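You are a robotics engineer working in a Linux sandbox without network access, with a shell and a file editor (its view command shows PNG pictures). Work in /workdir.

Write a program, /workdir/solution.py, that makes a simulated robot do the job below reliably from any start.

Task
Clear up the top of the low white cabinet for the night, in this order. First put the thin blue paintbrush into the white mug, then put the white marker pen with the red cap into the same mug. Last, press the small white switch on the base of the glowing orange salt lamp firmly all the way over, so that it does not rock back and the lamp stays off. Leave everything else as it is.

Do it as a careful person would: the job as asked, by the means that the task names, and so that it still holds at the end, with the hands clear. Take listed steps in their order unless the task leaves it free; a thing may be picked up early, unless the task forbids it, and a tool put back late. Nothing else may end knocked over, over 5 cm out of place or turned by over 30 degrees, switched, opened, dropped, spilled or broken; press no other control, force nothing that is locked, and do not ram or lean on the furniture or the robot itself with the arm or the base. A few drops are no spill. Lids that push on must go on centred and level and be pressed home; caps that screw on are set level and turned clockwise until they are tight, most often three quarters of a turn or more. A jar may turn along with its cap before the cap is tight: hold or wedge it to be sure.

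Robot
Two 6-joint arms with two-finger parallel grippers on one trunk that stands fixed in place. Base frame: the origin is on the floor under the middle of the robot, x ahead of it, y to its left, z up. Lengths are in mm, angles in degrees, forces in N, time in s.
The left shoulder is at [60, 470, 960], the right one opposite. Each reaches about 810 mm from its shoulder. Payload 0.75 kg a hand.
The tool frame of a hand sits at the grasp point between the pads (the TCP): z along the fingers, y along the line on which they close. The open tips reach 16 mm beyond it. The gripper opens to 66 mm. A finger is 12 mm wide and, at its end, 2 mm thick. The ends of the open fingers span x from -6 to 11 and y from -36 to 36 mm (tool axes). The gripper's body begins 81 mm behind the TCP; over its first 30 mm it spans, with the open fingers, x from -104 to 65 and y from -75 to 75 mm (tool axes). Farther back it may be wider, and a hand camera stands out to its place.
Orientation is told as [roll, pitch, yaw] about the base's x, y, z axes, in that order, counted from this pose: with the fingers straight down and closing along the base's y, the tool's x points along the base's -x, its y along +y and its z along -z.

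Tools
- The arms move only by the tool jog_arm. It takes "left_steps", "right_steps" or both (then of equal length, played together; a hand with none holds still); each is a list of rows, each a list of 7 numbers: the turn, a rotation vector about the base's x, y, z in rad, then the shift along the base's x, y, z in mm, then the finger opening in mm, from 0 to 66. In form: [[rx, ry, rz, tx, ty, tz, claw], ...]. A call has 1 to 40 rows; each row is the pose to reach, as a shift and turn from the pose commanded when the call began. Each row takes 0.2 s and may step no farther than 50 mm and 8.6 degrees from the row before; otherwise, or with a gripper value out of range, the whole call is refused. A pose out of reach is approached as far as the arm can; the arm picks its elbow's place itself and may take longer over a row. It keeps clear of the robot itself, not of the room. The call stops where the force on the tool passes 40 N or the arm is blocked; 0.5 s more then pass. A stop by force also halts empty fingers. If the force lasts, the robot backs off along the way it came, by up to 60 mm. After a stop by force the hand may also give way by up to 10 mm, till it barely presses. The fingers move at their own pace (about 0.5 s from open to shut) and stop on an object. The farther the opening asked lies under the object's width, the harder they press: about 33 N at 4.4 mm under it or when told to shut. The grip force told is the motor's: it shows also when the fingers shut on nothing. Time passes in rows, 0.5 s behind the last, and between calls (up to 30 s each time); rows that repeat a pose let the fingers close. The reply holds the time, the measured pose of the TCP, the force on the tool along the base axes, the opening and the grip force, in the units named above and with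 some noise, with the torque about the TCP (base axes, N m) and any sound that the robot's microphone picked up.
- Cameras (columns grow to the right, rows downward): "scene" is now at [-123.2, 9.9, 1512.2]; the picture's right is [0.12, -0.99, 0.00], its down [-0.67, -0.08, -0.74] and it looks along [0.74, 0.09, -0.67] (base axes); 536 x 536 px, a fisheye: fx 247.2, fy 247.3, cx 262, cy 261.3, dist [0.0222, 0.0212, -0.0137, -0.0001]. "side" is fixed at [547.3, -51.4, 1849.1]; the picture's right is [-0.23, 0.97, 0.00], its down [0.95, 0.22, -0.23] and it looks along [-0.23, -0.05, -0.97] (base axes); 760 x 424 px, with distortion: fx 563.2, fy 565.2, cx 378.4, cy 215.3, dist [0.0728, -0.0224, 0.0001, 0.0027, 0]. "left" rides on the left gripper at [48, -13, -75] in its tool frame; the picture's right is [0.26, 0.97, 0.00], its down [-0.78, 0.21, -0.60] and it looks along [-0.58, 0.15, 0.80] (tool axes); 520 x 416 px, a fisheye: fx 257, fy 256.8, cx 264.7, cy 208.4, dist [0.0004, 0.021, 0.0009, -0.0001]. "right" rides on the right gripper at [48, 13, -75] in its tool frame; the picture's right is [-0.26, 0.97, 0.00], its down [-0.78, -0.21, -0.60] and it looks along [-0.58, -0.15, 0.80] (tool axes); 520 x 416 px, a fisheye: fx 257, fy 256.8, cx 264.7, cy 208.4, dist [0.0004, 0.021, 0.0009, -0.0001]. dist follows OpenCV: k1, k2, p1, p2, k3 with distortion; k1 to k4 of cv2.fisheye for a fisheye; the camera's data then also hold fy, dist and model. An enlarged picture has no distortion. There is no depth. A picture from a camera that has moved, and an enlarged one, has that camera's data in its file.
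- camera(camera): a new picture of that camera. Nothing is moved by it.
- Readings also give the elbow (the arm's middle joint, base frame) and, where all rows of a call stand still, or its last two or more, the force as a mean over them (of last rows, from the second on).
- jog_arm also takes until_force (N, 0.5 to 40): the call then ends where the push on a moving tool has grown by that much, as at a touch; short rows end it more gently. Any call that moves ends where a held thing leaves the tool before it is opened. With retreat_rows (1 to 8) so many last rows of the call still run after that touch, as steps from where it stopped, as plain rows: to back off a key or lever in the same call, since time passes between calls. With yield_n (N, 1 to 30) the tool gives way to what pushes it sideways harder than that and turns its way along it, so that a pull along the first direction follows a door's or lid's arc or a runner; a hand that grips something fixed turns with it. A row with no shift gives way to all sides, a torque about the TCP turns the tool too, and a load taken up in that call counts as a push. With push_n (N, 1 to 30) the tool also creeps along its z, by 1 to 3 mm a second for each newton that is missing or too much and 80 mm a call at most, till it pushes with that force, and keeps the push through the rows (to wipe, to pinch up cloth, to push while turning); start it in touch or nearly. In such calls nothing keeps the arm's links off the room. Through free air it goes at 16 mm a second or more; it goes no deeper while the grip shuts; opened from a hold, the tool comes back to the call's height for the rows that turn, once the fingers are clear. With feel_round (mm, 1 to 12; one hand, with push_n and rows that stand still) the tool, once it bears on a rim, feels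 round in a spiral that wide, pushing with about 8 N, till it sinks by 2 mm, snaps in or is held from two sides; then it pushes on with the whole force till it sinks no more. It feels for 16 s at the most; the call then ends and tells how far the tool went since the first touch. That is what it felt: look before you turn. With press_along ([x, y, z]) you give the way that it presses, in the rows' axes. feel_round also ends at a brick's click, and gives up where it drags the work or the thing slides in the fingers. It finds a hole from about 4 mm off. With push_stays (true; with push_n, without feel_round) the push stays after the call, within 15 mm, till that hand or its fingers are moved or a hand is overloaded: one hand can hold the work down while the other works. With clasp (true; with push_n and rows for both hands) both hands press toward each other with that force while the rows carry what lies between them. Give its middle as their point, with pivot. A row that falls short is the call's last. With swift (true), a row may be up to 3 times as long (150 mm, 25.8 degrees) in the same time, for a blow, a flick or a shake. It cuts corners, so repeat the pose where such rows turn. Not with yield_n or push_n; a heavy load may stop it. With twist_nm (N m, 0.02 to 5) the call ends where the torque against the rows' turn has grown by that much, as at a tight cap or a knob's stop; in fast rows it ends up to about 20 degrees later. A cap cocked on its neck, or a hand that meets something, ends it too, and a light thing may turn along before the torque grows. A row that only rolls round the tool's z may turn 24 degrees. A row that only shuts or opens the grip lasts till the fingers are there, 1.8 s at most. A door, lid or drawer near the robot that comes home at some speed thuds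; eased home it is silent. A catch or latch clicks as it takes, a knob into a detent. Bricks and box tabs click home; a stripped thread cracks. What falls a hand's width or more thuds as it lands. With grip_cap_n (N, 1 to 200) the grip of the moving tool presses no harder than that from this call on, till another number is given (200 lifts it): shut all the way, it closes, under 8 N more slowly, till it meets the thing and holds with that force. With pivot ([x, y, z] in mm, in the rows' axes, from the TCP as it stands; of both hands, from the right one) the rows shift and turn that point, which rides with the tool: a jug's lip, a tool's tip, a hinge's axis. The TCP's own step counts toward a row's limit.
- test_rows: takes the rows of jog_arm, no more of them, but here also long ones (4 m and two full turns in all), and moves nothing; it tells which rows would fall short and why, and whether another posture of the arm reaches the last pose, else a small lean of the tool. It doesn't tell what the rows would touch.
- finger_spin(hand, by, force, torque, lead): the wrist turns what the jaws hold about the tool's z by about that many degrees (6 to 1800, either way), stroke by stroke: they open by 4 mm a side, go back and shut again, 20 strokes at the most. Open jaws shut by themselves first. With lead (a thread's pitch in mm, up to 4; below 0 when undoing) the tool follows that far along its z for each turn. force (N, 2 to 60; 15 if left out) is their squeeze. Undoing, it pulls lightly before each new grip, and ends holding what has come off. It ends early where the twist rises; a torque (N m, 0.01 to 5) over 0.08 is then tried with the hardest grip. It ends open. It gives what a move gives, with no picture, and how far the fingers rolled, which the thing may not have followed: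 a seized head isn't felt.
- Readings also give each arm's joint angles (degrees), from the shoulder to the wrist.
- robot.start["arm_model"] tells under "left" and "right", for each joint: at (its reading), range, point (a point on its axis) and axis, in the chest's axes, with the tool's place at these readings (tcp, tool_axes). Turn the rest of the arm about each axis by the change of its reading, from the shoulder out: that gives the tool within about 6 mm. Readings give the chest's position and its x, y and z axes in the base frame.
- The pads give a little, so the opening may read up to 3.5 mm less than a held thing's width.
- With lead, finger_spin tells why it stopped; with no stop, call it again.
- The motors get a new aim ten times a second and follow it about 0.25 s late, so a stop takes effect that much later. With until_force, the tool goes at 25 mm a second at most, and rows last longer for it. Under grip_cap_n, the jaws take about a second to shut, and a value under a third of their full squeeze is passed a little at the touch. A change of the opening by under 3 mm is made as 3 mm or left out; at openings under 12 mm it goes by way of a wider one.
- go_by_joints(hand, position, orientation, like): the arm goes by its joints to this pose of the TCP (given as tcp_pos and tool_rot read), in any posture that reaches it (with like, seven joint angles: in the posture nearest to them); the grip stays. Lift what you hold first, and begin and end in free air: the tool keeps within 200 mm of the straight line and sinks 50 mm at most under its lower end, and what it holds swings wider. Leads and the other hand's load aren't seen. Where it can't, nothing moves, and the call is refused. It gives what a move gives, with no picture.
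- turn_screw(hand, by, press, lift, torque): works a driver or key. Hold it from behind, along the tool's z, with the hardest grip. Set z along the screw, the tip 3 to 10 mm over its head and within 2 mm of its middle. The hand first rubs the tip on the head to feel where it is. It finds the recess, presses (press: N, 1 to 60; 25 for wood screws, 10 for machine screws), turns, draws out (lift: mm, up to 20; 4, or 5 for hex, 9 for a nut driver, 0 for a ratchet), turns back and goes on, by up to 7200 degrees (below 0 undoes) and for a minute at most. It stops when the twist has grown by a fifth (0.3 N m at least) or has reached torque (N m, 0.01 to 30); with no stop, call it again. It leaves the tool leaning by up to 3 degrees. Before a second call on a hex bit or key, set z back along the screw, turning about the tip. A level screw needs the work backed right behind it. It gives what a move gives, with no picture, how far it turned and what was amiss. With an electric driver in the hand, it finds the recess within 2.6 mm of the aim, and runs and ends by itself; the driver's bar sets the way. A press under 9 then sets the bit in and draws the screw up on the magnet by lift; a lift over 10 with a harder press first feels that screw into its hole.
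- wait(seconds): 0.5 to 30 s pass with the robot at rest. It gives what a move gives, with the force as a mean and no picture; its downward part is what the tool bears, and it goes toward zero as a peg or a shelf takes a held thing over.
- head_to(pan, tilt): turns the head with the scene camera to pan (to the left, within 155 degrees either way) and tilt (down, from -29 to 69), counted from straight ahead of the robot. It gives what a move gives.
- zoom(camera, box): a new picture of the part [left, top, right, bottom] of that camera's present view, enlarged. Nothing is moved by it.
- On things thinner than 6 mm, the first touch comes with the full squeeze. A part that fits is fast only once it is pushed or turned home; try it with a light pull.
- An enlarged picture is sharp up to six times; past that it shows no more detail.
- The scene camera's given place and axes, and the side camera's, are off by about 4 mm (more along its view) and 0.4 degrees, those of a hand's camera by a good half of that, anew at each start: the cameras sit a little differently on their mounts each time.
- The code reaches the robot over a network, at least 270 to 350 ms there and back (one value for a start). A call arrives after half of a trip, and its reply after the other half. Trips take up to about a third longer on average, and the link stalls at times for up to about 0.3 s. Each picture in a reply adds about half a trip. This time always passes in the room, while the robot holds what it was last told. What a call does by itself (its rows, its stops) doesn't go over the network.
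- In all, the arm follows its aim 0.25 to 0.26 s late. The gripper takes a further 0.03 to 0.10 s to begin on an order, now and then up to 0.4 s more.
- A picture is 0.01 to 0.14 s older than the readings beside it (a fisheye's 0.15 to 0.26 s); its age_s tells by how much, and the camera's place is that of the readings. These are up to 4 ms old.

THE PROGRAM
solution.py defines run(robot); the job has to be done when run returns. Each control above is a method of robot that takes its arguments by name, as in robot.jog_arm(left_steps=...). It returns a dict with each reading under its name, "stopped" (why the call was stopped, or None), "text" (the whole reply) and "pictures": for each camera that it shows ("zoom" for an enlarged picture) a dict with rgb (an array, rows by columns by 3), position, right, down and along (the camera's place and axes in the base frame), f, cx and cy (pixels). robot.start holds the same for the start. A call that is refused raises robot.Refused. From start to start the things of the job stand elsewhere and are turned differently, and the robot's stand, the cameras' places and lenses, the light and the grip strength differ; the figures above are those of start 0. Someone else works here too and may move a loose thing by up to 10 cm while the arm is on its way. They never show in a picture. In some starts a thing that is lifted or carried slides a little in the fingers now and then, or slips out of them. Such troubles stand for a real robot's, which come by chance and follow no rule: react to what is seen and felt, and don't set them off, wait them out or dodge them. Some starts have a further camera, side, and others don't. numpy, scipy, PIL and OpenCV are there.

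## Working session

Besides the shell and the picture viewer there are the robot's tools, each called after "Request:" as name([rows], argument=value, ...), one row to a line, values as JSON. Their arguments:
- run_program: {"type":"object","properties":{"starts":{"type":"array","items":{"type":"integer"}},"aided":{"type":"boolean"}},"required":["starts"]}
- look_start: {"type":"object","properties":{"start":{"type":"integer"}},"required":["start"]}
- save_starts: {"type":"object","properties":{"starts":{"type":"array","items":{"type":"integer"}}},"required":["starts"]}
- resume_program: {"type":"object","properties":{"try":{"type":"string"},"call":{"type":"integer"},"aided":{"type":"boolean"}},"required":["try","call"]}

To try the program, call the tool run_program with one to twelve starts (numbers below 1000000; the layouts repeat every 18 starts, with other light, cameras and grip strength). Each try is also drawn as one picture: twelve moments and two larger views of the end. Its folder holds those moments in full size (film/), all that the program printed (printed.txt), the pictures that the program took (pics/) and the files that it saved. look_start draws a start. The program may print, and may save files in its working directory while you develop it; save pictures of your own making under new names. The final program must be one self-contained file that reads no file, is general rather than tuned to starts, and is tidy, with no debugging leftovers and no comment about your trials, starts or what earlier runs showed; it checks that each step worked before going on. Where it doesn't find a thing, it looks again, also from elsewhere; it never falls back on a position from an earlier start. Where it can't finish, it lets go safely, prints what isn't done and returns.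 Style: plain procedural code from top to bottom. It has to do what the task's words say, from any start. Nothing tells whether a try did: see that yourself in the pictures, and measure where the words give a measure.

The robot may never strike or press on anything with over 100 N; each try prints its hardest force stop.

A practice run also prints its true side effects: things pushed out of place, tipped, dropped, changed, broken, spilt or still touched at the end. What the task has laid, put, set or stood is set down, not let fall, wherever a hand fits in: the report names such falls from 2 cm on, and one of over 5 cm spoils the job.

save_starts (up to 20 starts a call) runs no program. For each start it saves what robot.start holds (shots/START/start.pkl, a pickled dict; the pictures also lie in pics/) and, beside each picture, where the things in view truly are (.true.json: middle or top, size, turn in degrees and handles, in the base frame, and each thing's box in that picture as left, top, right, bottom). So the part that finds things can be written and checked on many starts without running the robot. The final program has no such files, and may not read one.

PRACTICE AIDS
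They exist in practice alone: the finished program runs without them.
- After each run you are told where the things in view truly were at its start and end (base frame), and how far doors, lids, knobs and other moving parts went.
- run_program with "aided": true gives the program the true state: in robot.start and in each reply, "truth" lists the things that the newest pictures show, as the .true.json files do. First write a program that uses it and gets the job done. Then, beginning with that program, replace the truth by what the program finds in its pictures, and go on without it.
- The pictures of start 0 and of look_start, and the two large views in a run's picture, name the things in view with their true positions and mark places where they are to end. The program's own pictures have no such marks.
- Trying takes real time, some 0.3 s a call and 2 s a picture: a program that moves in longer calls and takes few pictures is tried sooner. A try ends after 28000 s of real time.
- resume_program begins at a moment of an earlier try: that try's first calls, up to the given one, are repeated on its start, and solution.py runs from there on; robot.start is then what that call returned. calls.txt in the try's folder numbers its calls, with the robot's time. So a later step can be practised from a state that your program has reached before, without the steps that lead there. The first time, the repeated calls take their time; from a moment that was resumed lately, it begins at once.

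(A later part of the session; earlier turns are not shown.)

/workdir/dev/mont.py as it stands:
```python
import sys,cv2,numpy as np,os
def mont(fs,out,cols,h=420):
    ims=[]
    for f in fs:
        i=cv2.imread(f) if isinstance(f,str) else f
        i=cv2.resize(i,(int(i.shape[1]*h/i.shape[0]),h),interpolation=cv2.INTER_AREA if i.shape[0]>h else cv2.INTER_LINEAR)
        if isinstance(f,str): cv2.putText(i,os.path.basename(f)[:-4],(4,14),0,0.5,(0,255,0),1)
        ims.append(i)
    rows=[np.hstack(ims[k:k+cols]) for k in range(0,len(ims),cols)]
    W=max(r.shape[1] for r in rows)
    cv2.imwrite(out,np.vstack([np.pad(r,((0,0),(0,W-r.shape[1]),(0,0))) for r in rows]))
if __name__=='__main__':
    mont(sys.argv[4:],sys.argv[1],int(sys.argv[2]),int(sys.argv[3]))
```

Request:
run_program(starts=[168,169,170,172,173,174,175,176,177,178,179,180])

```text
start 168: the program ran to its end; ended at 327 s after 204 calls; force stops 0; side effects: none; picture: runs/037_start168/film.png
truly, at the start (base frame, mm): art brush middle [396.0, 272.0, 745.0], turned 71.0 degrees; mug middle [341.0, -430.0, 787.0], turned -159.0 degrees; marker pen middle [396.0, -188.0, 749.0], turned -145.0 degrees; lamp switch middle [420.0, -25.0, 764.0], slid to 5.0 (shut -5.0, open 5.0); lid middle [590.0, -310.0, 950.0], turned 90.0 degrees; salt lamp middle [489.0, -30.0, 840.0], turned 90.0 degrees; water bottle middle [590.0, -310.0, 846.0], turned 90.0 degrees; spray bottle middle [570.0, -430.0, 875.0], turned 150.0 degrees; salt lamp cord middle [593.0, 159.0, 755.0]; salt lamp plug middle [688.0, 210.0, 860.0], turned -90.0 degrees
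truly, at the end (base frame, mm): art brush middle [389.0, -412.0, 840.0], turned 9.0 degrees; mug middle [341.0, -430.0, 787.0], turned -159.0 degrees; marker pen middle [375.0, -428.0, 812.0], turned 16.0 degrees; lamp switch middle [420.0, -41.0, 764.0], slid to -5.0 (shut -5.0, open 5.0); spray bottle trigger middle [602.0, -448.0, 965.0], turned to -0.0 degrees (shut 0.0, open 20.0); lid middle [590.0, -310.0, 950.0], turned 90.0 degrees; spray bottle middle [570.0, -430.0, 875.0], turned 150.0 degrees
truly, parts that move: lamp switch slides from -5 (shut) to 5 (open) mm: 5 at the start, -5 to 5 on the way, -5 at the end; left cabinet door turns from 0 (shut) to 105 (open) degrees: 0 at the start, 0 to 0 on the way, 0 at the end; right cabinet door turns from 0 (shut) to 105 (open) degrees: 0 at the start, 0 to 0 on the way, 0 at the end; spray bottle trigger turns from 0 (shut) to 20 (open) degrees: -0 at the start, -0 to -0 on the way, -0 at the end
Trying again: the brush lies otherwise than it seemed.
Done: put the paintbrush into the mug.
Done: put the marker into the mug.
Done: switch the lamp off.

start 169: the program ran to its end; ended at 282 s after 186 calls; force stops 0; side effects: none; picture: runs/037_start169/film.png
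truly, at the start (base frame, mm): art brush middle [417.0, 309.0, 745.0], turned -119.0 degrees; mug middle [434.0, -384.0, 787.0], turned -70.0 degrees; marker pen middle [428.0, -182.0, 749.0], turned -47.0 degrees; lamp switch middle [470.0, 25.0, 764.0], slid to 5.0 (shut -5.0, open 5.0); lid middle [640.0, -260.0, 950.0], turned 90.0 degrees; salt lamp middle [539.0, 20.0, 840.0], turned 90.0 degrees; water bottle middle [640.0, -260.0, 846.0], turned 90.0 degrees; spray bottle middle [620.0, -380.0, 875.0], turned 150.0 degrees
truly, at the end (base frame, mm): art brush middle [460.0, -377.0, 839.0], turned -16.0 degrees; mug middle [434.0, -384.0, 787.0], turned -70.0 degrees; marker pen middle [452.0, -362.0, 814.0], turned 160.0 degrees; lamp switch middle [470.0, 15.0, 764.0], slid to -5.0 (shut -5.0, open 5.0)
truly, parts that move: lamp switch slides from -5 (shut) to 5 (open) mm: 5 at the start, -5 to 5 on the way, -5 at the end; left cabinet door turns from 0 (shut) to 105 (open) degrees: 0 at the start, 0 to 0 on the way, 0 at the end; right cabinet door turns from 0 (shut) to 105 (open) degrees: 0 at the start, 0 to 0 on the way, 0 at the end
Done: put the paintbrush into the mug.
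Done: put the marker into the mug.
Done: switch the lamp off.

start 170: the program ran to its end; ended at 304 s after 198 calls; force stops 0; side effects: none; picture: runs/037_start170/film.png
truly, at the start (base frame, mm): art brush middle [545.0, 277.0, 745.0], turned -48.0 degrees; mug middle [609.0, -141.0, 787.0], turned 142.0 degrees; marker pen middle [476.0, -165.0, 749.0], turned 75.0 degrees; lamp switch middle [570.0, 25.0, 764.0], slid to 5.0 (shut -5.0, open 5.0); salt lamp middle [638.0, 20.0, 840.0], turned 90.0 degrees; lid middle [740.0, -260.0, 950.0], turned 90.0 degrees
truly, at the end (base frame, mm): art brush middle [655.0, -142.0, 840.0], turned 25.0 degrees; mug middle [609.0, -141.0, 787.0], turned 142.0 degrees; marker pen middle [624.0, -144.0, 815.0], turned 146.0 degrees; lamp switch middle [570.0, 15.0, 764.0], slid to -5.0 (shut -5.0, open 5.0)
truly, parts that move: lamp switch slides from -5 (shut) to 5 (open) mm: 5 at the start, -5 to 5 on the way, -5 at the end; left cabinet door turns from 0 (shut) to 105 (open) degrees: 0 at the start, 0 to 0 on the way, 0 at the end; right cabinet door turns from 0 (shut) to 105 (open) degrees: 0 at the start, 0 to 0 on the way, 0 at the end
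Done: put the paintbrush into the mug.
Done: put the marker into the mug.
Done: switch the lamp off.

start 172: the program ran to its end; ended at 291 s after 188 calls; force stops 0; side effects: none; picture: runs/037_start172/film.png
truly, at the start (base frame, mm): art brush middle [372.0, 278.0, 745.0], turned 145.0 degrees; mug middle [450.0, -219.0, 787.0], turned 37.0 degrees; marker pen middle [340.0, -141.0, 749.0], turned 91.0 degrees; lamp switch middle [420.0, -25.0, 764.0], slid to 5.0 (shut -5.0, open 5.0); salt lamp middle [489.0, -30.0, 840.0], turned 90.0 degrees; lid middle [590.0, -310.0, 950.0], turned 90.0 degrees; salt lamp cord middle [593.0, 159.0, 755.0]; salt lamp plug middle [688.0, 210.0, 860.0], turned -90.0 degrees; water bottle middle [590.0, -310.0, 846.0], turned 90.0 degrees; spray bottle trigger middle [602.0, -448.0, 965.0], turned to -0.0 degrees (shut 0.0, open 20.0)
truly, at the end (base frame, mm): art brush middle [461.0, -251.0, 839.0], turned -40.0 degrees; mug middle [450.0, -219.0, 787.0], turned 37.0 degrees; marker pen middle [435.0, -253.0, 814.0], turned 70.0 degrees; lamp switch middle [420.0, -39.0, 764.0], slid to -5.0 (shut -5.0, open 5.0); spray bottle trigger middle [602.0, -448.0, 965.0], turned to -0.0 degrees (shut 0.0, open 20.0); lid middle [590.0, -310.0, 950.0], turned 90.0 degrees; spray bottle middle [570.0, -430.0, 875.0], turned 150.0 degrees
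truly, parts that move: lamp switch slides from -5 (shut) to 5 (open) mm: 5 at the start, -5 to 5 on the way, -5 at the end; spray bottle trigger turns from 0 (shut) to 20 (open) degrees: -0 at the start, -0 to -0 on the way, -0 at the end; left cabinet door turns from 0 (shut) to 105 (open) degrees: 0 at the start, 0 to 0 on the way, 0 at the end; right cabinet door turns from 0 (shut) to 105 (open) degrees: 0 at the start, 0 to 0 on the way, 0 at the end
Done: put the paintbrush into the mug.
Done: put the marker into the mug.
Done: switch the lamp off.

start 173: the program ran to its end; ended at 330 s after 197 calls; force stops 0; side effects: none; picture: runs/037_start173/film.png
truly, at the start (base frame, mm): art brush middle [517.0, 309.0, 745.0], turned 146.0 degrees; mug middle [513.0, -391.0, 787.0], turned 170.0 degrees; marker pen middle [484.0, -130.0, 749.0], turned -106.0 degrees; lamp switch middle [570.0, 25.0, 764.0], slid to 5.0 (shut -5.0, open 5.0); salt lamp middle [639.0, 20.0, 840.0], turned 90.0 degrees; lid middle [740.0, -260.0, 950.0], turned 90.0 degrees
truly, at the end (base frame, mm): art brush middle [547.0, -365.0, 840.0], turned 67.0 degrees; mug middle [513.0, -391.0, 787.0], turned 171.0 degrees; marker pen middle [529.0, -379.0, 812.0], turned 64.0 degrees; lamp switch middle [570.0, 15.0, 764.0], slid to -5.0 (shut -5.0, open 5.0)
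truly, parts that move: lamp switch slides from -5 (shut) to 5 (open) mm: 5 at the start, -5 to 5 on the way, -5 at the end; left cabinet door turns from 0 (shut) to 105 (open) degrees: 0 at the start, 0 to 0 on the way, 0 at the end; right cabinet door turns from 0 (shut) to 105 (open) degrees: 0 at the start, 0 to 0 on the way, 0 at the end; spray bottle trigger turns from 0 (shut) to 20 (open) degrees: -0 at the start, -0 to -0 on the way, -0 at the end
Done: put the paintbrush into the mug.
Done: put the marker into the mug.
Done: switch the lamp off.

start 174: the program ran to its end; ended at 297 s after 191 calls; force stops 0; side effects: none; picture: runs/037_start174/film.png
truly, at the start (base frame, mm): art brush middle [383.0, 161.0, 745.0], turned 155.0 degrees; mug middle [384.0, -314.0, 787.0], turned -70.0 degrees; marker pen middle [404.0, -161.0, 749.0], turned -11.0 degrees; lamp switch middle [420.0, -25.0, 764.0], slid to 5.0 (shut -5.0, open 5.0); lid middle [590.0, -310.0, 950.0], turned 90.0 degrees; salt lamp middle [489.0, -30.0, 840.0], turned 90.0 degrees; water bottle middle [590.0, -310.0, 846.0], turned 90.0 degrees; spray bottle middle [570.0, -430.0, 875.0], turned 150.0 degrees; salt lamp cord middle [593.0, 159.0, 755.0]; salt lamp plug middle [688.0, 210.0, 860.0], turned -90.0 degrees
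truly, at the end (base frame, mm): art brush middle [378.0, -330.0, 840.0], turned -81.0 degrees; mug middle [384.0, -314.0, 787.0], turned -70.0 degrees; marker pen middle [391.0, -287.0, 814.0], turned -89.0 degrees; lamp switch middle [420.0, -39.0, 764.0], slid to -5.0 (shut -5.0, open 5.0); spray bottle trigger middle [602.0, -448.0, 965.0], turned to -0.0 degrees (shut 0.0, open 20.0); lid middle [590.0, -310.0, 950.0], turned 90.0 degrees; spray bottle middle [570.0, -430.0, 875.0], turned 150.0 degrees
truly, parts that move: lamp switch slides from -5 (shut) to 5 (open) mm: 5 at the start, -5 to 5 on the way, -5 at the end; left cabinet door turns from 0 (shut) to 105 (open) degrees: 0 at the start, 0 to 0 on the way, 0 at the end; right cabinet door turns from 0 (shut) to 105 (open) degrees: 0 at the start, 0 to 0 on the way, 0 at the end; spray bottle trigger turns from 0 (shut) to 20 (open) degrees: -0 at the start, -0 to -0 on the way, -0 at the end
Done: put the paintbrush into the mug.
Done: put the marker into the mug.
Done: switch the lamp off.

start 175: the program ran to its end; ended at 226 s after 151 calls; force stops 0; side effects: none; picture: runs/037_start175/film.png
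truly, at the start (base frame, mm): art brush middle [486.0, -13.0, 745.0], turned -133.0 degrees; mug middle [521.0, -590.0, 787.0], turned 1.0 degrees; marker pen middle [542.0, -466.0, 749.0], turned 50.0 degrees; lamp switch middle [520.0, -225.0, 764.0], slid to 5.0 (shut -5.0, open 5.0); salt lamp middle [589.0, -230.0, 840.0], turned 90.0 degrees; lid middle [690.0, -510.0, 950.0], turned 90.0 degrees
truly, at the end (base frame, mm): art brush middle [535.0, -575.0, 842.0], turned 1.0 degrees; mug middle [521.0, -590.0, 787.0], turned 1.0 degrees; marker pen middle [521.0, -590.0, 812.0], turned 5.0 degrees; lamp switch middle [520.0, -235.0, 764.0], slid to -5.0 (shut -5.0, open 5.0)
truly, parts that move: lamp switch slides from -5 (shut) to 5 (open) mm: 5 at the start, -5 to 5 on the way, -5 at the end; left cabinet door turns from 0 (shut) to 105 (open) degrees: 0 at the start, 0 to 0 on the way, 0 at the end; spray bottle trigger turns from 0 (shut) to 20 (open) degrees: -0 at the start, -0 to -0 on the way, -0 at the end; right cabinet door turns from 0 (shut) to 105 (open) degrees: 0 at the start, 0 to 0 on the way, 0 at the end
Done: put the paintbrush into the mug.
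Done: put the marker into the mug.
Done: switch the lamp off.

start 176: the program ran to its end; ended at 290 s after 184 calls; force stops 1, the hardest at 40 N; side effects: none; picture: runs/037_start176/film.png
truly, at the start (base frame, mm): art brush middle [430.0, 298.0, 745.0], turned 14.0 degrees; mug middle [464.0, -328.0, 787.0], turned 0.0 degrees; marker pen middle [453.0, -121.0, 749.0], turned -173.0 degrees; lamp switch middle [470.0, 25.0, 764.0], slid to 5.0 (shut -5.0, open 5.0); salt lamp middle [539.0, 20.0, 840.0], turned 90.0 degrees; salt lamp cord middle [643.0, 209.0, 755.0]; lid middle [640.0, -260.0, 950.0], turned 90.0 degrees; salt lamp plug middle [738.0, 260.0, 860.0], turned -90.0 degrees
truly, at the end (base frame, mm): art brush middle [472.0, -348.0, 840.0], turned -38.0 degrees; mug middle [464.0, -328.0, 787.0], turned 0.0 degrees; marker pen middle [458.0, -317.0, 814.0], turned 51.0 degrees; lamp switch middle [470.0, 15.0, 764.0], slid to -5.0 (shut -5.0, open 5.0)
truly, parts that move: lamp switch slides from -5 (shut) to 5 (open) mm: 5 at the start, -5 to 5 on the way, -5 at the end; left cabinet door turns from 0 (shut) to 105 (open) degrees: 0 at the start, 0 to 0 on the way, 0 at the end; right cabinet door turns from 0 (shut) to 105 (open) degrees: 0 at the start, 0 to 0 on the way, 0 at the end
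Done: put the paintbrush into the mug.
Done: put the marker into the mug.
Done: switch the lamp off.

start 177: the program ran to its end; ended at 321 s after 201 calls; force stops 0; side effects: none; picture: runs/037_start177/film.png
truly, at the start (base frame, mm): art brush middle [450.0, 109.0, 745.0], turned -82.0 degrees; mug middle [574.0, -247.0, 787.0], turned 138.0 degrees; marker pen middle [408.0, -165.0, 749.0], turned 86.0 degrees; lamp switch middle [520.0, -25.0, 764.0], slid to 5.0 (shut -5.0, open 5.0); salt lamp middle [589.0, -30.0, 840.0], turned 90.0 degrees; lid middle [690.0, -310.0, 950.0], turned 90.0 degrees
truly, at the end (base frame, mm): art brush middle [612.0, -281.0, 839.0], turned -40.0 degrees; mug middle [574.0, -247.0, 787.0], turned 138.0 degrees; marker pen middle [602.0, -247.0, 814.0], turned 29.0 degrees; lamp switch middle [520.0, -38.0, 764.0], slid to -5.0 (shut -5.0, open 5.0)
truly, parts that move: lamp switch slides from -5 (shut) to 5 (open) mm: 5 at the start, -5 to 5 on the way, -5 at the end; left cabinet door turns from 0 (shut) to 105 (open) degrees: 0 at the start, 0 to 0 on the way, 0 at the end; spray bottle trigger turns from 0 (shut) to 20 (open) degrees: -0 at the start, -0 to -0 on the way, -0 at the end; right cabinet door turns from 0 (shut) to 105 (open) degrees: 0 at the start, 0 to 0 on the way, 0 at the end
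Done: put the paintbrush into the mug.
Done: put the marker into the mug.
Done: switch the lamp off.

start 178: the program ran to its end; ended at 289 s after 186 calls; force stops 1, the hardest at 40 N; side effects: none; picture: runs/037_start178/film.png
truly, at the start (base frame, mm): art brush middle [541.0, 268.0, 745.0], turned -82.0 degrees; mug middle [494.0, -386.0, 787.0], turned 85.0 degrees; marker pen middle [579.0, -163.0, 749.0], turned -179.0 degrees; lamp switch middle [570.0, -25.0, 764.0], slid to 5.0 (shut -5.0, open 5.0); salt lamp middle [639.0, -30.0, 840.0], turned 90.0 degrees
truly, at the end (base frame, mm): art brush middle [525.0, -413.0, 840.0], turned -13.0 degrees; mug middle [494.0, -386.0, 787.0], turned 85.0 degrees; marker pen middle [504.0, -396.0, 814.0], turned 44.0 degrees; lamp switch middle [570.0, -35.0, 764.0], slid to -5.0 (shut -5.0, open 5.0)
truly, parts that move: lamp switch slides from -5 (shut) to 5 (open) mm: 5 at the start, -5 to 5 on the way, -5 at the end; left cabinet door turns from 0 (shut) to 105 (open) degrees: 0 at the start, 0 to 0 on the way, 0 at the end; right cabinet door turns from 0 (shut) to 105 (open) degrees: 0 at the start, 0 to 0 on the way, 0 at the end
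Done: put the paintbrush into the mug.
Done: put the marker into the mug.
Done: switch the lamp off.

start 179: the program ran to its end; ended at 344 s after 202 calls; force stops 0; side effects: none; picture: runs/037_start179/film.png
truly, at the start (base frame, mm): art brush middle [420.0, 53.0, 745.0], turned 96.0 degrees; mug middle [457.0, -366.0, 787.0], turned 51.0 degrees; marker pen middle [521.0, -176.0, 749.0], turned -12.0 degrees; lamp switch middle [470.0, 25.0, 764.0], slid to 5.0 (shut -5.0, open 5.0); lid middle [640.0, -260.0, 950.0], turned 90.0 degrees; spray bottle middle [620.0, -380.0, 875.0], turned 150.0 degrees; salt lamp middle [539.0, 20.0, 840.0], turned 90.0 degrees; water bottle middle [640.0, -260.0, 846.0], turned 90.0 degrees
truly, at the end (base frame, mm): art brush middle [467.0, -354.0, 840.0], turned 64.0 degrees; mug middle [457.0, -366.0, 787.0], turned 51.0 degrees; marker pen middle [447.0, -361.0, 813.0], turned -122.0 degrees; lamp switch middle [470.0, 13.0, 764.0], slid to -5.0 (shut -5.0, open 5.0)
truly, parts that move: lamp switch slides from -5 (shut) to 5 (open) mm: 5 at the start, -5 to 5 on the way, -5 at the end; left cabinet door turns from 0 (shut) to 105 (open) degrees: 0 at the start, 0 to 0 on the way, 0 at the end; spray bottle trigger turns from 0 (shut) to 20 (open) degrees: -0 at the start, -0 to -0 on the way, -0 at the end; right cabinet door turns from 0 (shut) to 105 (open) degrees: 0 at the start, 0 to 0 on the way, 0 at the end
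Done: put the paintbrush into the mug.
Done: put the marker into the mug.
Done: switch the lamp off.

start 180: the program ran to its end; ended at 311 s after 189 calls; force stops 0; side effects: none; picture: runs/037_start180/film.png
truly, at the start (base frame, mm): art brush middle [488.0, 260.0, 745.0], turned -61.0 degrees; mug middle [460.0, -401.0, 787.0], turned -22.0 degrees; marker pen middle [454.0, -117.0, 749.0], turned 166.0 degrees; lamp switch middle [470.0, 25.0, 764.0], slid to 5.0 (shut -5.0, open 5.0); salt lamp middle [539.0, 20.0, 840.0], turned 90.0 degrees; lid middle [640.0, -260.0, 950.0], turned 90.0 degrees; water bottle middle [640.0, -260.0, 846.0], turned 90.0 degrees; salt lamp cord middle [643.0, 209.0, 755.0]; spray bottle trigger middle [652.0, -398.0, 965.0], turned to -0.0 degrees (shut 0.0, open 20.0); spray bottle middle [620.0, -380.0, 875.0], turned 150.0 degrees; salt lamp plug middle [738.0, 260.0, 860.0], turned -90.0 degrees
truly, at the end (base frame, mm): art brush middle [472.0, -377.0, 840.0], turned 44.0 degrees; mug middle [460.0, -401.0, 787.0], turned -22.0 degrees; marker pen middle [451.0, -381.0, 812.0], turned 44.0 degrees; lamp switch middle [470.0, 15.0, 764.0], slid to -5.0 (shut -5.0, open 5.0)
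truly, parts that move: lamp switch slides from -5 (shut) to 5 (open) mm: 5 at the start, -5 to 5 on the way, -5 at the end; spray bottle trigger turns from 0 (shut) to 20 (open) degrees: -0 at the start, -0 to -0 on the way, -0 at the end; left cabinet door turns from 0 (shut) to 105 (open) degrees: 0 at the start, 0 to 0 on the way, 0 at the end; right cabinet door turns from 0 (shut) to 105 (open) degrees: 0 at the start, 0 to 0 on the way, 0 at the end
Done: put the paintbrush into the mug.
Done: put the marker into the mug.
Done: switch the lamp off.
```

```bash
cd /workdir && ls runs/037_start175/film; python3 - <<'EOF'
import sys,glob; sys.path.insert(0,'dev')
from mont import mont
import cv2,numpy as np
ims=[]
for d in sorted(glob.glob('runs/037_*')):
    Z=sorted(glob.glob(d+'/pics/*_zoom.png'))[-3:]
    a=np.hstack([cv2.imread(z) for z in (Z[1],Z[0])]); a=cv2.resize(a,(420,210),interpolation=cv2.INTER_AREA); cv2.putText(a,d[-3:],(4,14),0,0.5,(0,255,0),1); ims.append(a)
mont(ims,'/tmp/ends.png',3,210)
EOF
```

```text
00_0s.png
01_9s.png
02_27s.png
03_50s.png
04_66s.png
05_83s.png
06_103s.png
07_125s.png
08_152s.png
09_180s.png
10_205s.png
11_226s.png
```

View /tmp/ends.png

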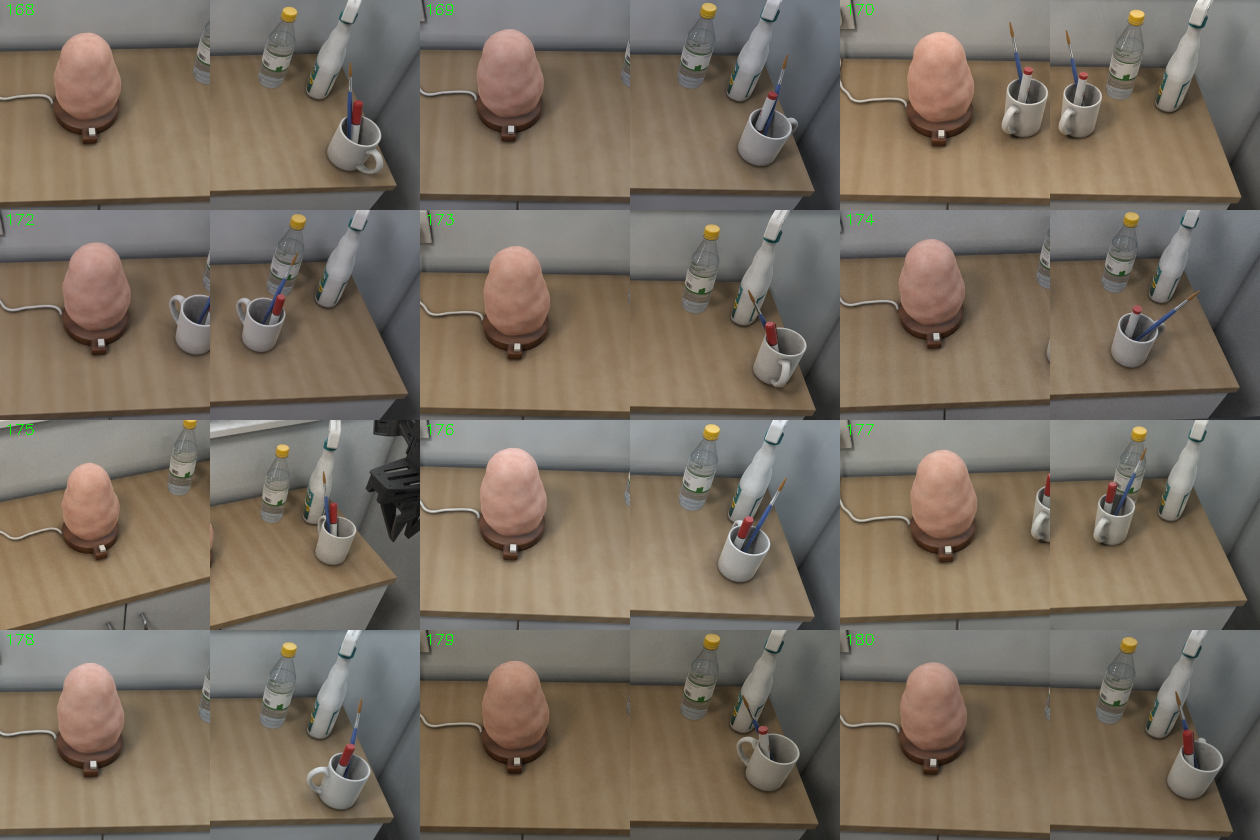

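Request:
run_program(starts=[181,182,183,184,185,186,187,188,189,190,191,192])

```text
start 181: the program ran to its end; ended at 393 s after 244 calls; force stops 0; side effects: none; picture: runs/038_start181/film.png
truly, at the start (base frame, mm): art brush middle [468.0, 324.0, 745.0], turned -105.0 degrees; mug middle [593.0, -187.0, 787.0], turned 147.0 degrees; marker pen middle [524.0, -43.0, 749.0], turned 99.0 degrees; lamp switch middle [570.0, 25.0, 764.0], slid to 5.0 (shut -5.0, open 5.0); salt lamp middle [639.0, 20.0, 840.0], turned 90.0 degrees; lid middle [740.0, -260.0, 950.0], turned 90.0 degrees
truly, at the end (base frame, mm): art brush middle [637.0, -214.0, 840.0], turned -23.0 degrees; mug middle [593.0, -187.0, 787.0], turned 147.0 degrees; marker pen middle [617.0, -179.0, 814.0], turned -118.0 degrees; lamp switch middle [570.0, 15.0, 764.0], slid to -5.0 (shut -5.0, open 5.0)
truly, parts that move: lamp switch slides from -5 (shut) to 5 (open) mm: 5 at the start, -5 to 5 on the way, -5 at the end; left cabinet door turns from 0 (shut) to 105 (open) degrees: 0 at the start, 0 to 0 on the way, 0 at the end; right cabinet door turns from 0 (shut) to 105 (open) degrees: 0 at the start, 0 to 0 on the way, 0 at the end; spray bottle trigger turns from 0 (shut) to 20 (open) degrees: -0 at the start, -0 to -0 on the way, -0 at the end
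Trying again: the marker lies otherwise than it seemed.
Done: put the paintbrush into the mug.
Done: put the marker into the mug.
Done: switch the lamp off.

start 182: the program ran to its end; ended at 349 s after 209 calls; force stops 0; side effects: none; picture: runs/038_start182/film.png
truly, at the start (base frame, mm): art brush middle [611.0, 215.0, 745.0], turned 83.0 degrees; mug middle [597.0, -214.0, 787.0], turned 74.0 degrees; marker pen middle [514.0, -98.0, 749.0], turned -10.0 degrees; lamp switch middle [570.0, 25.0, 764.0], slid to 5.0 (shut -5.0, open 5.0)
truly, at the end (base frame, mm): art brush middle [625.0, -233.0, 839.0], turned -3.0 degrees; mug middle [597.0, -214.0, 787.0], turned 74.0 degrees; marker pen middle [596.0, -215.0, 814.0], turned 48.0 degrees; lamp switch middle [570.0, 15.0, 764.0], slid to -5.0 (shut -5.0, open 5.0)
truly, parts that move: lamp switch slides from -5 (shut) to 5 (open) mm: 5 at the start, -5 to 5 on the way, -5 at the end; left cabinet door turns from 0 (shut) to 105 (open) degrees: 0 at the start, 0 to 0 on the way, 0 at the end; right cabinet door turns from 0 (shut) to 105 (open) degrees: 0 at the start, 0 to 0 on the way, 0 at the end
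Trying again: the brush lies otherwise than it seemed.
Done: put the paintbrush into the mug.
Done: put the marker into the mug.
Done: switch the lamp off.

start 183: the program ran to its end; ended at 331 s after 199 calls; force stops 0; side effects: none; picture: runs/038_start183/film.png
truly, at the start (base frame, mm): art brush middle [324.0, 152.0, 745.0], turned 97.0 degrees; mug middle [344.0, -378.0, 787.0], turned -156.0 degrees; marker pen middle [381.0, -214.0, 749.0], turned 17.0 degrees; lamp switch middle [420.0, -25.0, 764.0], slid to 5.0 (shut -5.0, open 5.0); salt lamp middle [489.0, -30.0, 840.0], turned 90.0 degrees; lid middle [590.0, -310.0, 950.0], turned 90.0 degrees; salt lamp cord middle [593.0, 159.0, 755.0]; salt lamp plug middle [688.0, 210.0, 860.0], turned -90.0 degrees; spray bottle trigger middle [602.0, -448.0, 965.0], turned to -0.0 degrees (shut 0.0, open 20.0); water bottle middle [590.0, -310.0, 846.0], turned 90.0 degrees
truly, at the end (base frame, mm): art brush middle [368.0, -339.0, 839.0], turned 77.0 degrees; mug middle [344.0, -378.0, 787.0], turned -156.0 degrees; marker pen middle [377.0, -368.0, 814.0], turned 76.0 degrees; lamp switch middle [420.0, -40.0, 764.0], slid to -5.0 (shut -5.0, open 5.0); spray bottle trigger middle [602.0, -448.0, 965.0], turned to -0.0 degrees (shut 0.0, open 20.0); lid middle [590.0, -310.0, 950.0], turned 90.0 degrees; spray bottle middle [570.0, -430.0, 875.0], turned 150.0 degrees
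truly, parts that move: lamp switch slides from -5 (shut) to 5 (open) mm: 5 at the start, -5 to 5 on the way, -5 at the end; spray bottle trigger turns from 0 (shut) to 20 (open) degrees: -0 at the start, -0 to -0 on the way, -0 at the end; left cabinet door turns from 0 (shut) to 105 (open) degrees: 0 at the start, 0 to 0 on the way, 0 at the end; right cabinet door turns from 0 (shut) to 105 (open) degrees: 0 at the start, 0 to 0 on the way, 0 at the end
Trying again: the brush lies otherwise than it seemed.
Done: put the paintbrush into the mug.
Done: put the marker into the mug.
Done: switch the lamp off.

start 184: the program ran to its end; ended at 296 s after 194 calls; force stops 0; side effects: none; picture: runs/038_start184/film.png
truly, at the start (base frame, mm): art brush middle [484.0, 288.0, 745.0], turned 14.0 degrees; mug middle [434.0, -326.0, 787.0], turned -20.0 degrees; marker pen middle [475.0, -98.0, 749.0], turned 176.0 degrees; lamp switch middle [520.0, 25.0, 764.0], slid to 5.0 (shut -5.0, open 5.0); lid middle [690.0, -260.0, 950.0], turned 90.0 degrees; salt lamp middle [589.0, 20.0, 840.0], turned 90.0 degrees; water bottle middle [690.0, -260.0, 846.0], turned 90.0 degrees; spray bottle middle [670.0, -380.0, 875.0], turned 150.0 degrees
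truly, at the end (base frame, mm): art brush middle [449.0, -331.0, 840.0], turned -28.0 degrees; mug middle [434.0, -326.0, 787.0], turned -20.0 degrees; marker pen middle [409.0, -314.0, 809.0], turned 108.0 degrees; lamp switch middle [520.0, 15.0, 764.0], slid to -5.0 (shut -5.0, open 5.0)
truly, parts that move: lamp switch slides from -5 (shut) to 5 (open) mm: 5 at the start, -5 to 5 on the way, -5 at the end; left cabinet door turns from 0 (shut) to 105 (open) degrees: 0 at the start, 0 to 0 on the way, 0 at the end; right cabinet door turns from 0 (shut) to 105 (open) degrees: 0 at the start, 0 to 0 on the way, 0 at the end
Done: put the paintbrush into the mug.
Done: put the marker into the mug.
Done: switch the lamp off.

start 185: the program ran to its end; ended at 289 s after 186 calls; force stops 1, the hardest at 40 N; side effects: none; picture: runs/038_start185/film.png
truly, at the start (base frame, mm): art brush middle [513.0, 300.0, 745.0], turned -93.0 degrees; mug middle [552.0, -398.0, 787.0], turned 129.0 degrees; marker pen middle [522.0, -222.0, 749.0], turned 108.0 degrees; lamp switch middle [570.0, 25.0, 764.0], slid to 5.0 (shut -5.0, open 5.0); salt lamp middle [639.0, 20.0, 840.0], turned 90.0 degrees
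truly, at the end (base frame, mm): art brush middle [594.0, -400.0, 840.0], turned 35.0 degrees; mug middle [552.0, -398.0, 787.0], turned 129.0 degrees; marker pen middle [577.0, -398.0, 814.0], turned 32.0 degrees; lamp switch middle [570.0, 15.0, 764.0], slid to -5.0 (shut -5.0, open 5.0)
truly, parts that move: lamp switch slides from -5 (shut) to 5 (open) mm: 5 at the start, -5 to 5 on the way, -5 at the end; left cabinet door turns from 0 (shut) to 105 (open) degrees: 0 at the start, 0 to 0 on the way, 0 at the end; right cabinet door turns from 0 (shut) to 105 (open) degrees: 0 at the start, 0 to 0 on the way, 0 at the end
Done: put the paintbrush into the mug.
Done: put the marker into the mug.
Done: switch the lamp off.

start 186: the program ran to its end; ended at 304 s after 192 calls; force stops 0; side effects: none; picture: runs/038_start186/film.png
truly, at the start (base frame, mm): art brush middle [396.0, 272.0, 745.0], turned 71.0 degrees; mug middle [341.0, -430.0, 787.0], turned -159.0 degrees; marker pen middle [396.0, -188.0, 749.0], turned -145.0 degrees; lamp switch middle [420.0, -25.0, 764.0], slid to 5.0 (shut -5.0, open 5.0); salt lamp middle [489.0, -30.0, 840.0], turned 90.0 degrees; lid middle [590.0, -310.0, 950.0], turned 90.0 degrees; salt lamp cord middle [593.0, 159.0, 755.0]; salt lamp plug middle [688.0, 210.0, 860.0], turned -90.0 degrees; water bottle middle [590.0, -310.0, 846.0], turned 90.0 degrees; spray bottle trigger middle [602.0, -448.0, 965.0], turned to -0.0 degrees (shut 0.0, open 20.0)
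truly, at the end (base frame, mm): art brush middle [381.0, -400.0, 840.0], turned 34.0 degrees; mug middle [341.0, -430.0, 787.0], turned -159.0 degrees; marker pen middle [375.0, -436.0, 813.0], turned -27.0 degrees; lamp switch middle [420.0, -42.0, 764.0], slid to -5.0 (shut -5.0, open 5.0); spray bottle trigger middle [602.0, -448.0, 965.0], turned to -0.0 degrees (shut 0.0, open 20.0); lid middle [590.0, -310.0, 950.0], turned 90.0 degrees; spray bottle middle [570.0, -430.0, 875.0], turned 150.0 degrees
truly, parts that move: lamp switch slides from -5 (shut) to 5 (open) mm: 5 at the start, -5 to 5 on the way, -5 at the end; spray bottle trigger turns from 0 (shut) to 20 (open) degrees: -0 at the start, -0 to -0 on the way, -0 at the end; left cabinet door turns from 0 (shut) to 105 (open) degrees: 0 at the start, 0 to 0 on the way, 0 at the end; right cabinet door turns from 0 (shut) to 105 (open) degrees: 0 at the start, 0 to 0 on the way, 0 at the end
Done: put the paintbrush into the mug.
Done: put the marker into the mug.
Done: switch the lamp off.

start 187: the program ran to its end; ended at 401 s after 244 calls; force stops 0; side effects: none; picture: runs/038_start187/film.png
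truly, at the start (base frame, mm): art brush middle [417.0, 309.0, 745.0], turned -119.0 degrees; mug middle [434.0, -384.0, 787.0], turned -70.0 degrees; marker pen middle [428.0, -182.0, 749.0], turned -47.0 degrees; lamp switch middle [470.0, 25.0, 764.0], slid to 5.0 (shut -5.0, open 5.0); salt lamp middle [539.0, 20.0, 840.0], turned 90.0 degrees; lid middle [640.0, -260.0, 950.0], turned 90.0 degrees; water bottle middle [640.0, -260.0, 846.0], turned 90.0 degrees; salt lamp cord middle [643.0, 209.0, 755.0]; spray bottle middle [620.0, -380.0, 875.0], turned 150.0 degrees
truly, at the end (base frame, mm): art brush middle [457.0, -348.0, 841.0], turned 52.0 degrees; mug middle [434.0, -384.0, 787.0], turned -70.0 degrees; marker pen middle [430.0, -349.0, 812.0], turned -113.0 degrees; lamp switch middle [470.0, 15.0, 764.0], slid to -5.0 (shut -5.0, open 5.0)
truly, parts that move: lamp switch slides from -5 (shut) to 5 (open) mm: 5 at the start, -5 to 5 on the way, -5 at the end; left cabinet door turns from 0 (shut) to 105 (open) degrees: 0 at the start, 0 to 0 on the way, 0 at the end; right cabinet door turns from 0 (shut) to 105 (open) degrees: 0 at the start, 0 to 0 on the way, 0 at the end; spray bottle trigger turns from 0 (shut) to 20 (open) degrees: -0 at the start, -0 to -0 on the way, -0 at the end
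Trying again: the brush lies otherwise than it seemed.
Done: put the paintbrush into the mug.
Done: put the marker into the mug.
Done: switch the lamp off.

start 188: the program ran to its end; ended at 338 s after 218 calls; force stops 0; side effects: none; picture: runs/038_start188/film.png
truly, at the start (base frame, mm): art brush middle [545.0, 277.0, 745.0], turned -48.0 degrees; mug middle [609.0, -141.0, 787.0], turned 142.0 degrees; marker pen middle [476.0, -165.0, 749.0], turned 75.0 degrees; lamp switch middle [570.0, 25.0, 764.0], slid to 5.0 (shut -5.0, open 5.0); salt lamp middle [639.0, 20.0, 840.0], turned 90.0 degrees; lid middle [740.0, -260.0, 950.0], turned 90.0 degrees
truly, at the end (base frame, mm): art brush middle [652.0, -167.0, 840.0], turned -31.0 degrees; mug middle [609.0, -142.0, 787.0], turned 142.0 degrees; marker pen middle [620.0, -173.0, 814.0], turned 15.0 degrees; lamp switch middle [570.0, 15.0, 764.0], slid to -5.0 (shut -5.0, open 5.0)
truly, parts that move: lamp switch slides from -5 (shut) to 5 (open) mm: 5 at the start, -5 to 5 on the way, -5 at the end; left cabinet door turns from 0 (shut) to 105 (open) degrees: 0 at the start, 0 to 0 on the way, 0 at the end; right cabinet door turns from 0 (shut) to 105 (open) degrees: 0 at the start, 0 to 0 on the way, 0 at the end; spray bottle trigger turns from 0 (shut) to 20 (open) degrees: -0 at the start, -0 to -0 on the way, -0 at the end
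Trying again: the right arm's move ended early (stopped in row 12 (right hand): the held thing left the tool; the commanded pose is now the measured one).
Done: put the paintbrush into the mug.
Done: put the marker into the mug.
Done: switch the lamp off.

start 189: the program ran to its end; ended at 325 s after 207 calls; force stops 1, the hardest at 40 N; side effects: none; picture: runs/038_start189/film.png
truly, at the start (base frame, mm): art brush middle [272.0, 185.0, 745.0], turned -28.0 degrees; mug middle [732.0, -167.0, 787.0], turned 106.0 degrees; marker pen middle [561.0, -1.0, 749.0], turned 39.0 degrees; lamp switch middle [456.0, 138.0, 764.0], slid to 5.0 (shut -5.0, open 5.0); salt lamp middle [508.0, 183.0, 840.0], turned 135.0 degrees; salt lamp cord middle [449.0, 390.0, 755.0]; salt lamp plug middle [479.0, 494.0, 860.0], turned -45.0 degrees
truly, at the end (base frame, mm): art brush middle [744.0, -147.0, 851.0], turned 68.0 degrees; mug middle [732.0, -167.0, 787.0], turned 106.0 degrees; marker pen middle [733.0, -194.0, 814.0], turned 36.0 degrees; lamp switch middle [471.0, 124.0, 764.0], slid to -5.0 (shut -5.0, open 5.0); salt lamp plug middle [479.0, 494.0, 860.0], turned -45.0 degrees; salt lamp cord middle [448.0, 387.0, 755.0]
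truly, parts that move: lamp switch slides from -5 (shut) to 5 (open) mm: 5 at the start, -5 to 5 on the way, -5 at the end; left cabinet door turns from 0 (shut) to 105 (open) degrees: 0 at the start, 0 to 0 on the way, 0 at the end; right cabinet door turns from 0 (shut) to 105 (open) degrees: 0 at the start, 0 to 0 on the way, 0 at the end; spray bottle trigger turns from 0 (shut) to 20 (open) degrees: -0 at the start, -0 to -0 on the way, -0 at the end
Done: put the paintbrush into the mug.
Done: put the marker into the mug.
Done: switch the lamp off.

start 190: the program ran to its end; ended at 274 s after 176 calls; force stops 0; side effects: none; picture: runs/038_start190/film.png
truly, at the start (base frame, mm): art brush middle [372.0, 278.0, 745.0], turned 145.0 degrees; mug middle [450.0, -219.0, 787.0], turned 37.0 degrees; marker pen middle [340.0, -141.0, 749.0], turned 91.0 degrees; lamp switch middle [420.0, -25.0, 764.0], slid to 5.0 (shut -5.0, open 5.0); salt lamp middle [489.0, -30.0, 840.0], turned 90.0 degrees; lid middle [590.0, -310.0, 950.0], turned 90.0 degrees; salt lamp cord middle [593.0, 159.0, 755.0]; salt lamp plug middle [688.0, 210.0, 860.0], turned -90.0 degrees; water bottle middle [590.0, -310.0, 846.0], turned 90.0 degrees; spray bottle trigger middle [602.0, -448.0, 965.0], turned to -0.0 degrees (shut 0.0, open 20.0)
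truly, at the end (base frame, mm): art brush middle [462.0, -251.0, 840.0], turned -46.0 degrees; mug middle [450.0, -219.0, 787.0], turned 37.0 degrees; marker pen middle [435.0, -255.0, 814.0], turned 75.0 degrees; lamp switch middle [420.0, -36.0, 764.0], slid to -5.0 (shut -5.0, open 5.0); spray bottle trigger middle [602.0, -448.0, 965.0], turned to -0.0 degrees (shut 0.0, open 20.0); lid middle [590.0, -310.0, 950.0], turned 90.0 degrees; spray bottle middle [570.0, -430.0, 875.0], turned 150.0 degrees
truly, parts that move: lamp switch slides from -5 (shut) to 5 (open) mm: 5 at the start, -5 to 5 on the way, -5 at the end; spray bottle trigger turns from 0 (shut) to 20 (open) degrees: -0 at the start, -0 to -0 on the way, -0 at the end; left cabinet door turns from 0 (shut) to 105 (open) degrees: 0 at the start, 0 to 0 on the way, 0 at the end; right cabinet door turns from 0 (shut) to 105 (open) degrees: 0 at the start, 0 to 0 on the way, 0 at the end
Done: put the paintbrush into the mug.
Done: put the marker into the mug.
Done: switch the lamp off.

start 191: the program ran to its end; ended at 321 s after 195 calls; force stops 0; side effects: none; picture: runs/038_start191/film.png
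truly, at the start (base frame, mm): art brush middle [517.0, 309.0, 745.0], turned 146.0 degrees; mug middle [513.0, -391.0, 787.0], turned 170.0 degrees; marker pen middle [484.0, -130.0, 749.0], turned -106.0 degrees; lamp switch middle [570.0, 25.0, 764.0], slid to 5.0 (shut -5.0, open 5.0); lid middle [740.0, -260.0, 950.0], turned 90.0 degrees; salt lamp middle [639.0, 20.0, 840.0], turned 90.0 degrees; water bottle middle [740.0, -260.0, 846.0], turned 90.0 degrees
truly, at the end (base frame, mm): art brush middle [544.0, -363.0, 840.0], turned 52.0 degrees; mug middle [513.0, -391.0, 787.0], turned 171.0 degrees; marker pen middle [544.0, -382.0, 812.0], turned 48.0 degrees; lamp switch middle [570.0, 15.0, 764.0], slid to -5.0 (shut -5.0, open 5.0)
truly, parts that move: lamp switch slides from -5 (shut) to 5 (open) mm: 5 at the start, -5 to 5 on the way, -5 at the end; left cabinet door turns from 0 (shut) to 105 (open) degrees: 0 at the start, 0 to 0 on the way, 0 at the end; right cabinet door turns from 0 (shut) to 105 (open) degrees: 0 at the start, 0 to 0 on the way, 0 at the end
Trying again: the marker lies otherwise than it seemed.
Done: put the paintbrush into the mug.
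Done: put the marker into the mug.
Done: switch the lamp off.

start 192: the program ran to its end; ended at 361 s after 215 calls; force stops 0; side effects: none; picture: runs/038_start192/film.png
truly, at the start (base frame, mm): art brush middle [383.0, 161.0, 745.0], turned 155.0 degrees; mug middle [384.0, -314.0, 787.0], turned -69.0 degrees; marker pen middle [404.0, -161.0, 749.0], turned -11.0 degrees; lamp switch middle [420.0, -25.0, 764.0], slid to 5.0 (shut -5.0, open 5.0); salt lamp middle [489.0, -30.0, 840.0], turned 90.0 degrees; lid middle [590.0, -310.0, 950.0], turned 90.0 degrees; spray bottle trigger middle [602.0, -448.0, 965.0], turned to -0.0 degrees (shut 0.0, open 20.0); water bottle middle [590.0, -310.0, 846.0], turned 90.0 degrees; spray bottle middle [570.0, -430.0, 875.0], turned 150.0 degrees
truly, at the end (base frame, mm): art brush middle [391.0, -328.0, 840.0], turned -75.0 degrees; mug middle [384.0, -314.0, 787.0], turned -69.0 degrees; marker pen middle [373.0, -311.0, 815.0], turned 40.0 degrees; lamp switch middle [420.0, -38.0, 764.0], slid to -5.0 (shut -5.0, open 5.0); spray bottle trigger middle [602.0, -448.0, 965.0], turned to -0.0 degrees (shut 0.0, open 20.0); lid middle [590.0, -310.0, 950.0], turned 90.0 degrees; spray bottle middle [570.0, -430.0, 875.0], turned 150.0 degrees
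truly, parts that move: lamp switch slides from -5 (shut) to 5 (open) mm: 5 at the start, -5 to 5 on the way, -5 at the end; spray bottle trigger turns from 0 (shut) to 20 (open) degrees: -0 at the start, -0 to -0 on the way, -0 at the end; left cabinet door turns from 0 (shut) to 105 (open) degrees: 0 at the start, 0 to 0 on the way, 0 at the end; right cabinet door turns from 0 (shut) to 105 (open) degrees: 0 at the start, 0 to 0 on the way, 0 at the end
Trying again: the right arm's move ended early (stopped in row 1 (right hand): the held thing left the tool; the commanded pose is now the measured one).
Done: put the paintbrush into the mug.
Done: put the marker into the mug.
Done: switch the lamp off.
```

```bash
cd /workdir && python3 - <<'EOF'
import sys,glob; sys.path.insert(0,'dev')
from mont import mont
import cv2,numpy as np
ims=[]
for d in sorted(glob.glob('runs/038_*')):
    Z=sorted(glob.glob(d+'/pics/*_zoom.png'))[-3:]
    a=np.hstack([cv2.imread(z) for z in (Z[1],Z[0])]); a=cv2.resize(a,(420,210),interpolation=cv2.INTER_AREA); cv2.putText(a,d[-3:],(4,14),0,0.5,(0,255,0),1); ims.append(a)
mont(ims,'/tmp/ends.png',3,210)
EOF
for n in 188 192; do ls runs/038_start$n/pics/*.png | sed 's/.*\///; s/.png//' | tr '\n' ' '; echo; done
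```

```text
000_left 000_right 000_scene 000_side 005_scene 007_scene 008_zoom 009_zoom 010_zoom 015_left 017_left 053_scene 054_zoom 055_zoom 056_zoom 061_right 065_right 087_zoom 090_zoom 118_zoom 125_scene 126_zoom 127_zoom 128_zoom 132_right 134_right 154_scene 155_zoom 156_zoom 157_zoom 161_right 163_right 183_zoom 207_zoom 213_scene 214_zoom 215_zoom 216_zoom 219_left 221_left 246_scene 247_zoom 248_zoom 249_zoom 
000_left 000_right 000_scene 000_side 006_scene 008_scene 009_zoom 010_zoom 011_zoom 016_left 018_left 055_scene 056_zoom 057_zoom 058_zoom 063_right 065_right 080_zoom 084_zoom 086_zoom 112_zoom 118_scene 119_zoom 120_zoom 121_zoom 125_right 127_right 149_scene 150_zoom 151_zoom 152_zoom 156_right 158_right 178_zoom 180_zoom 210_zoom 216_scene 217_zoom 218_zoom 219_zoom 222_right 224_right 246_scene 247_zoom 248_zoom 249_zoom 
```

View /tmp/ends.png

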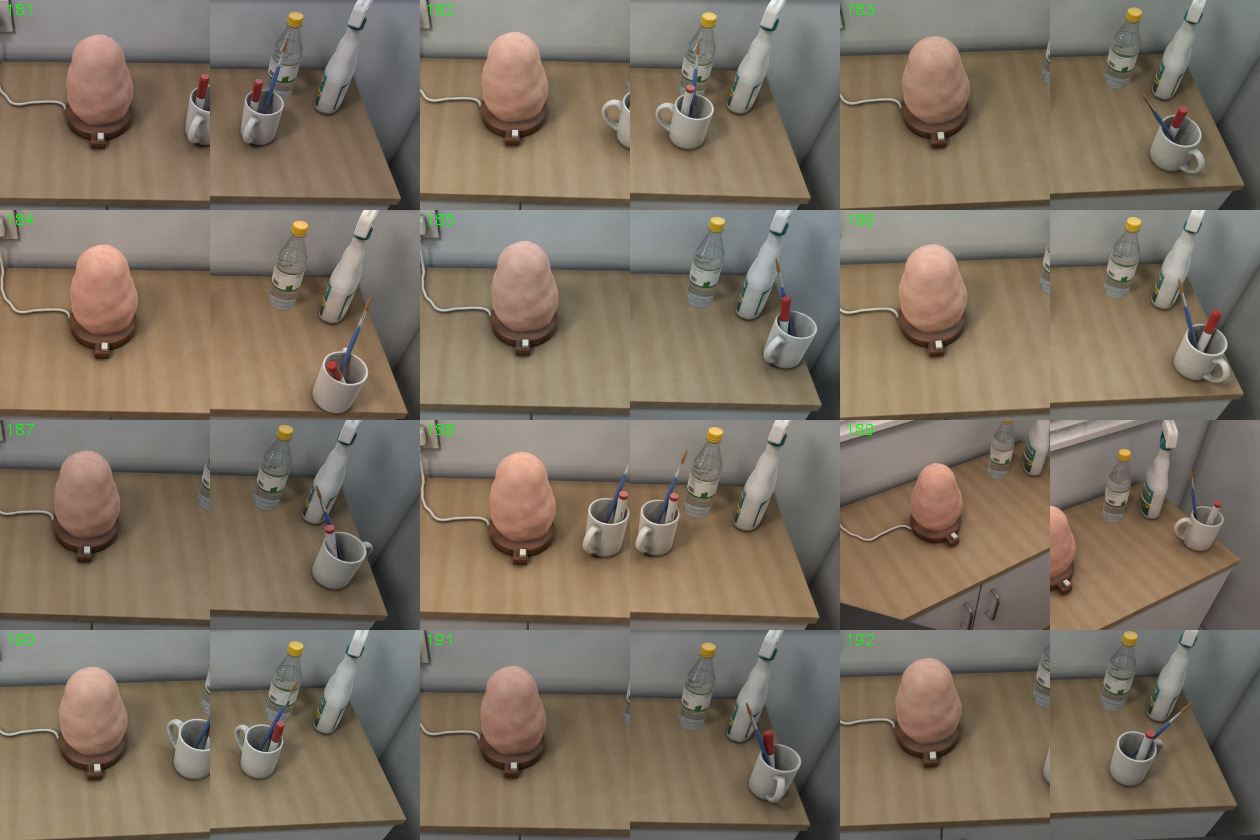

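```bash
cd /workdir && P=runs/038_start188/pics; Q=runs/038_start192/pics; python3 dev/mont.py /tmp/m2.png 4 300 $P/127_zoom.png $P/134_right.png $P/155_zoom.png $P/156_zoom.png $Q/119_zoom.png $Q/127_right.png $Q/150_zoom.png $Q/151_zoom.png; sed -n '108,130p' runs/038_start188/calls.txt | tr '\n' ';'; echo; sed -n '104,128p' runs/038_start192/calls.txt | tr '\n' ';'
```

```text
108 170.9 s jog_arm;109 177.6 s jog_arm;110 177.9 s camera;111 180.0 s jog_arm;112 180.3 s camera;113 181.8 s jog_arm;114 182.8 s jog_arm;115 183.8 s jog_arm;116 184.9 s jog_arm;117 185.8 s jog_arm;118 186.9 s jog_arm;119 187.9 s jog_arm;120 188.9 s jog_arm;121 189.9 s jog_arm;122 190.9 s jog_arm;123 192.5 s jog_arm;124 194.2 s jog_arm;125 199.3 s jog_arm;126 200.9 s jog_arm;127 203.2 s jog_arm;128 208.5 s jog_arm;129 209.8 s head_to;130 210.1 s camera;
104 189.8 s camera;105 191.4 s jog_arm;106 192.5 s jog_arm;107 193.6 s jog_arm;108 194.7 s jog_arm;109 195.8 s jog_arm;110 196.8 s jog_arm;111 197.9 s jog_arm;112 198.9 s jog_arm;113 200.0 s jog_arm;114 201.0 s jog_arm;115 202.1 s jog_arm;116 203.8 s jog_arm;117 205.5 s jog_arm;118 208.3 s jog_arm;119 209.9 s jog_arm;120 212.2 s jog_arm;121 218.0 s jog_arm;122 219.3 s head_to;123 219.6 s camera;124 220.1 s zoom;125 220.7 s zoom;126 221.2 s zoom;127 233.3 s jog_arm;128 239.6 s jog_arm;
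```

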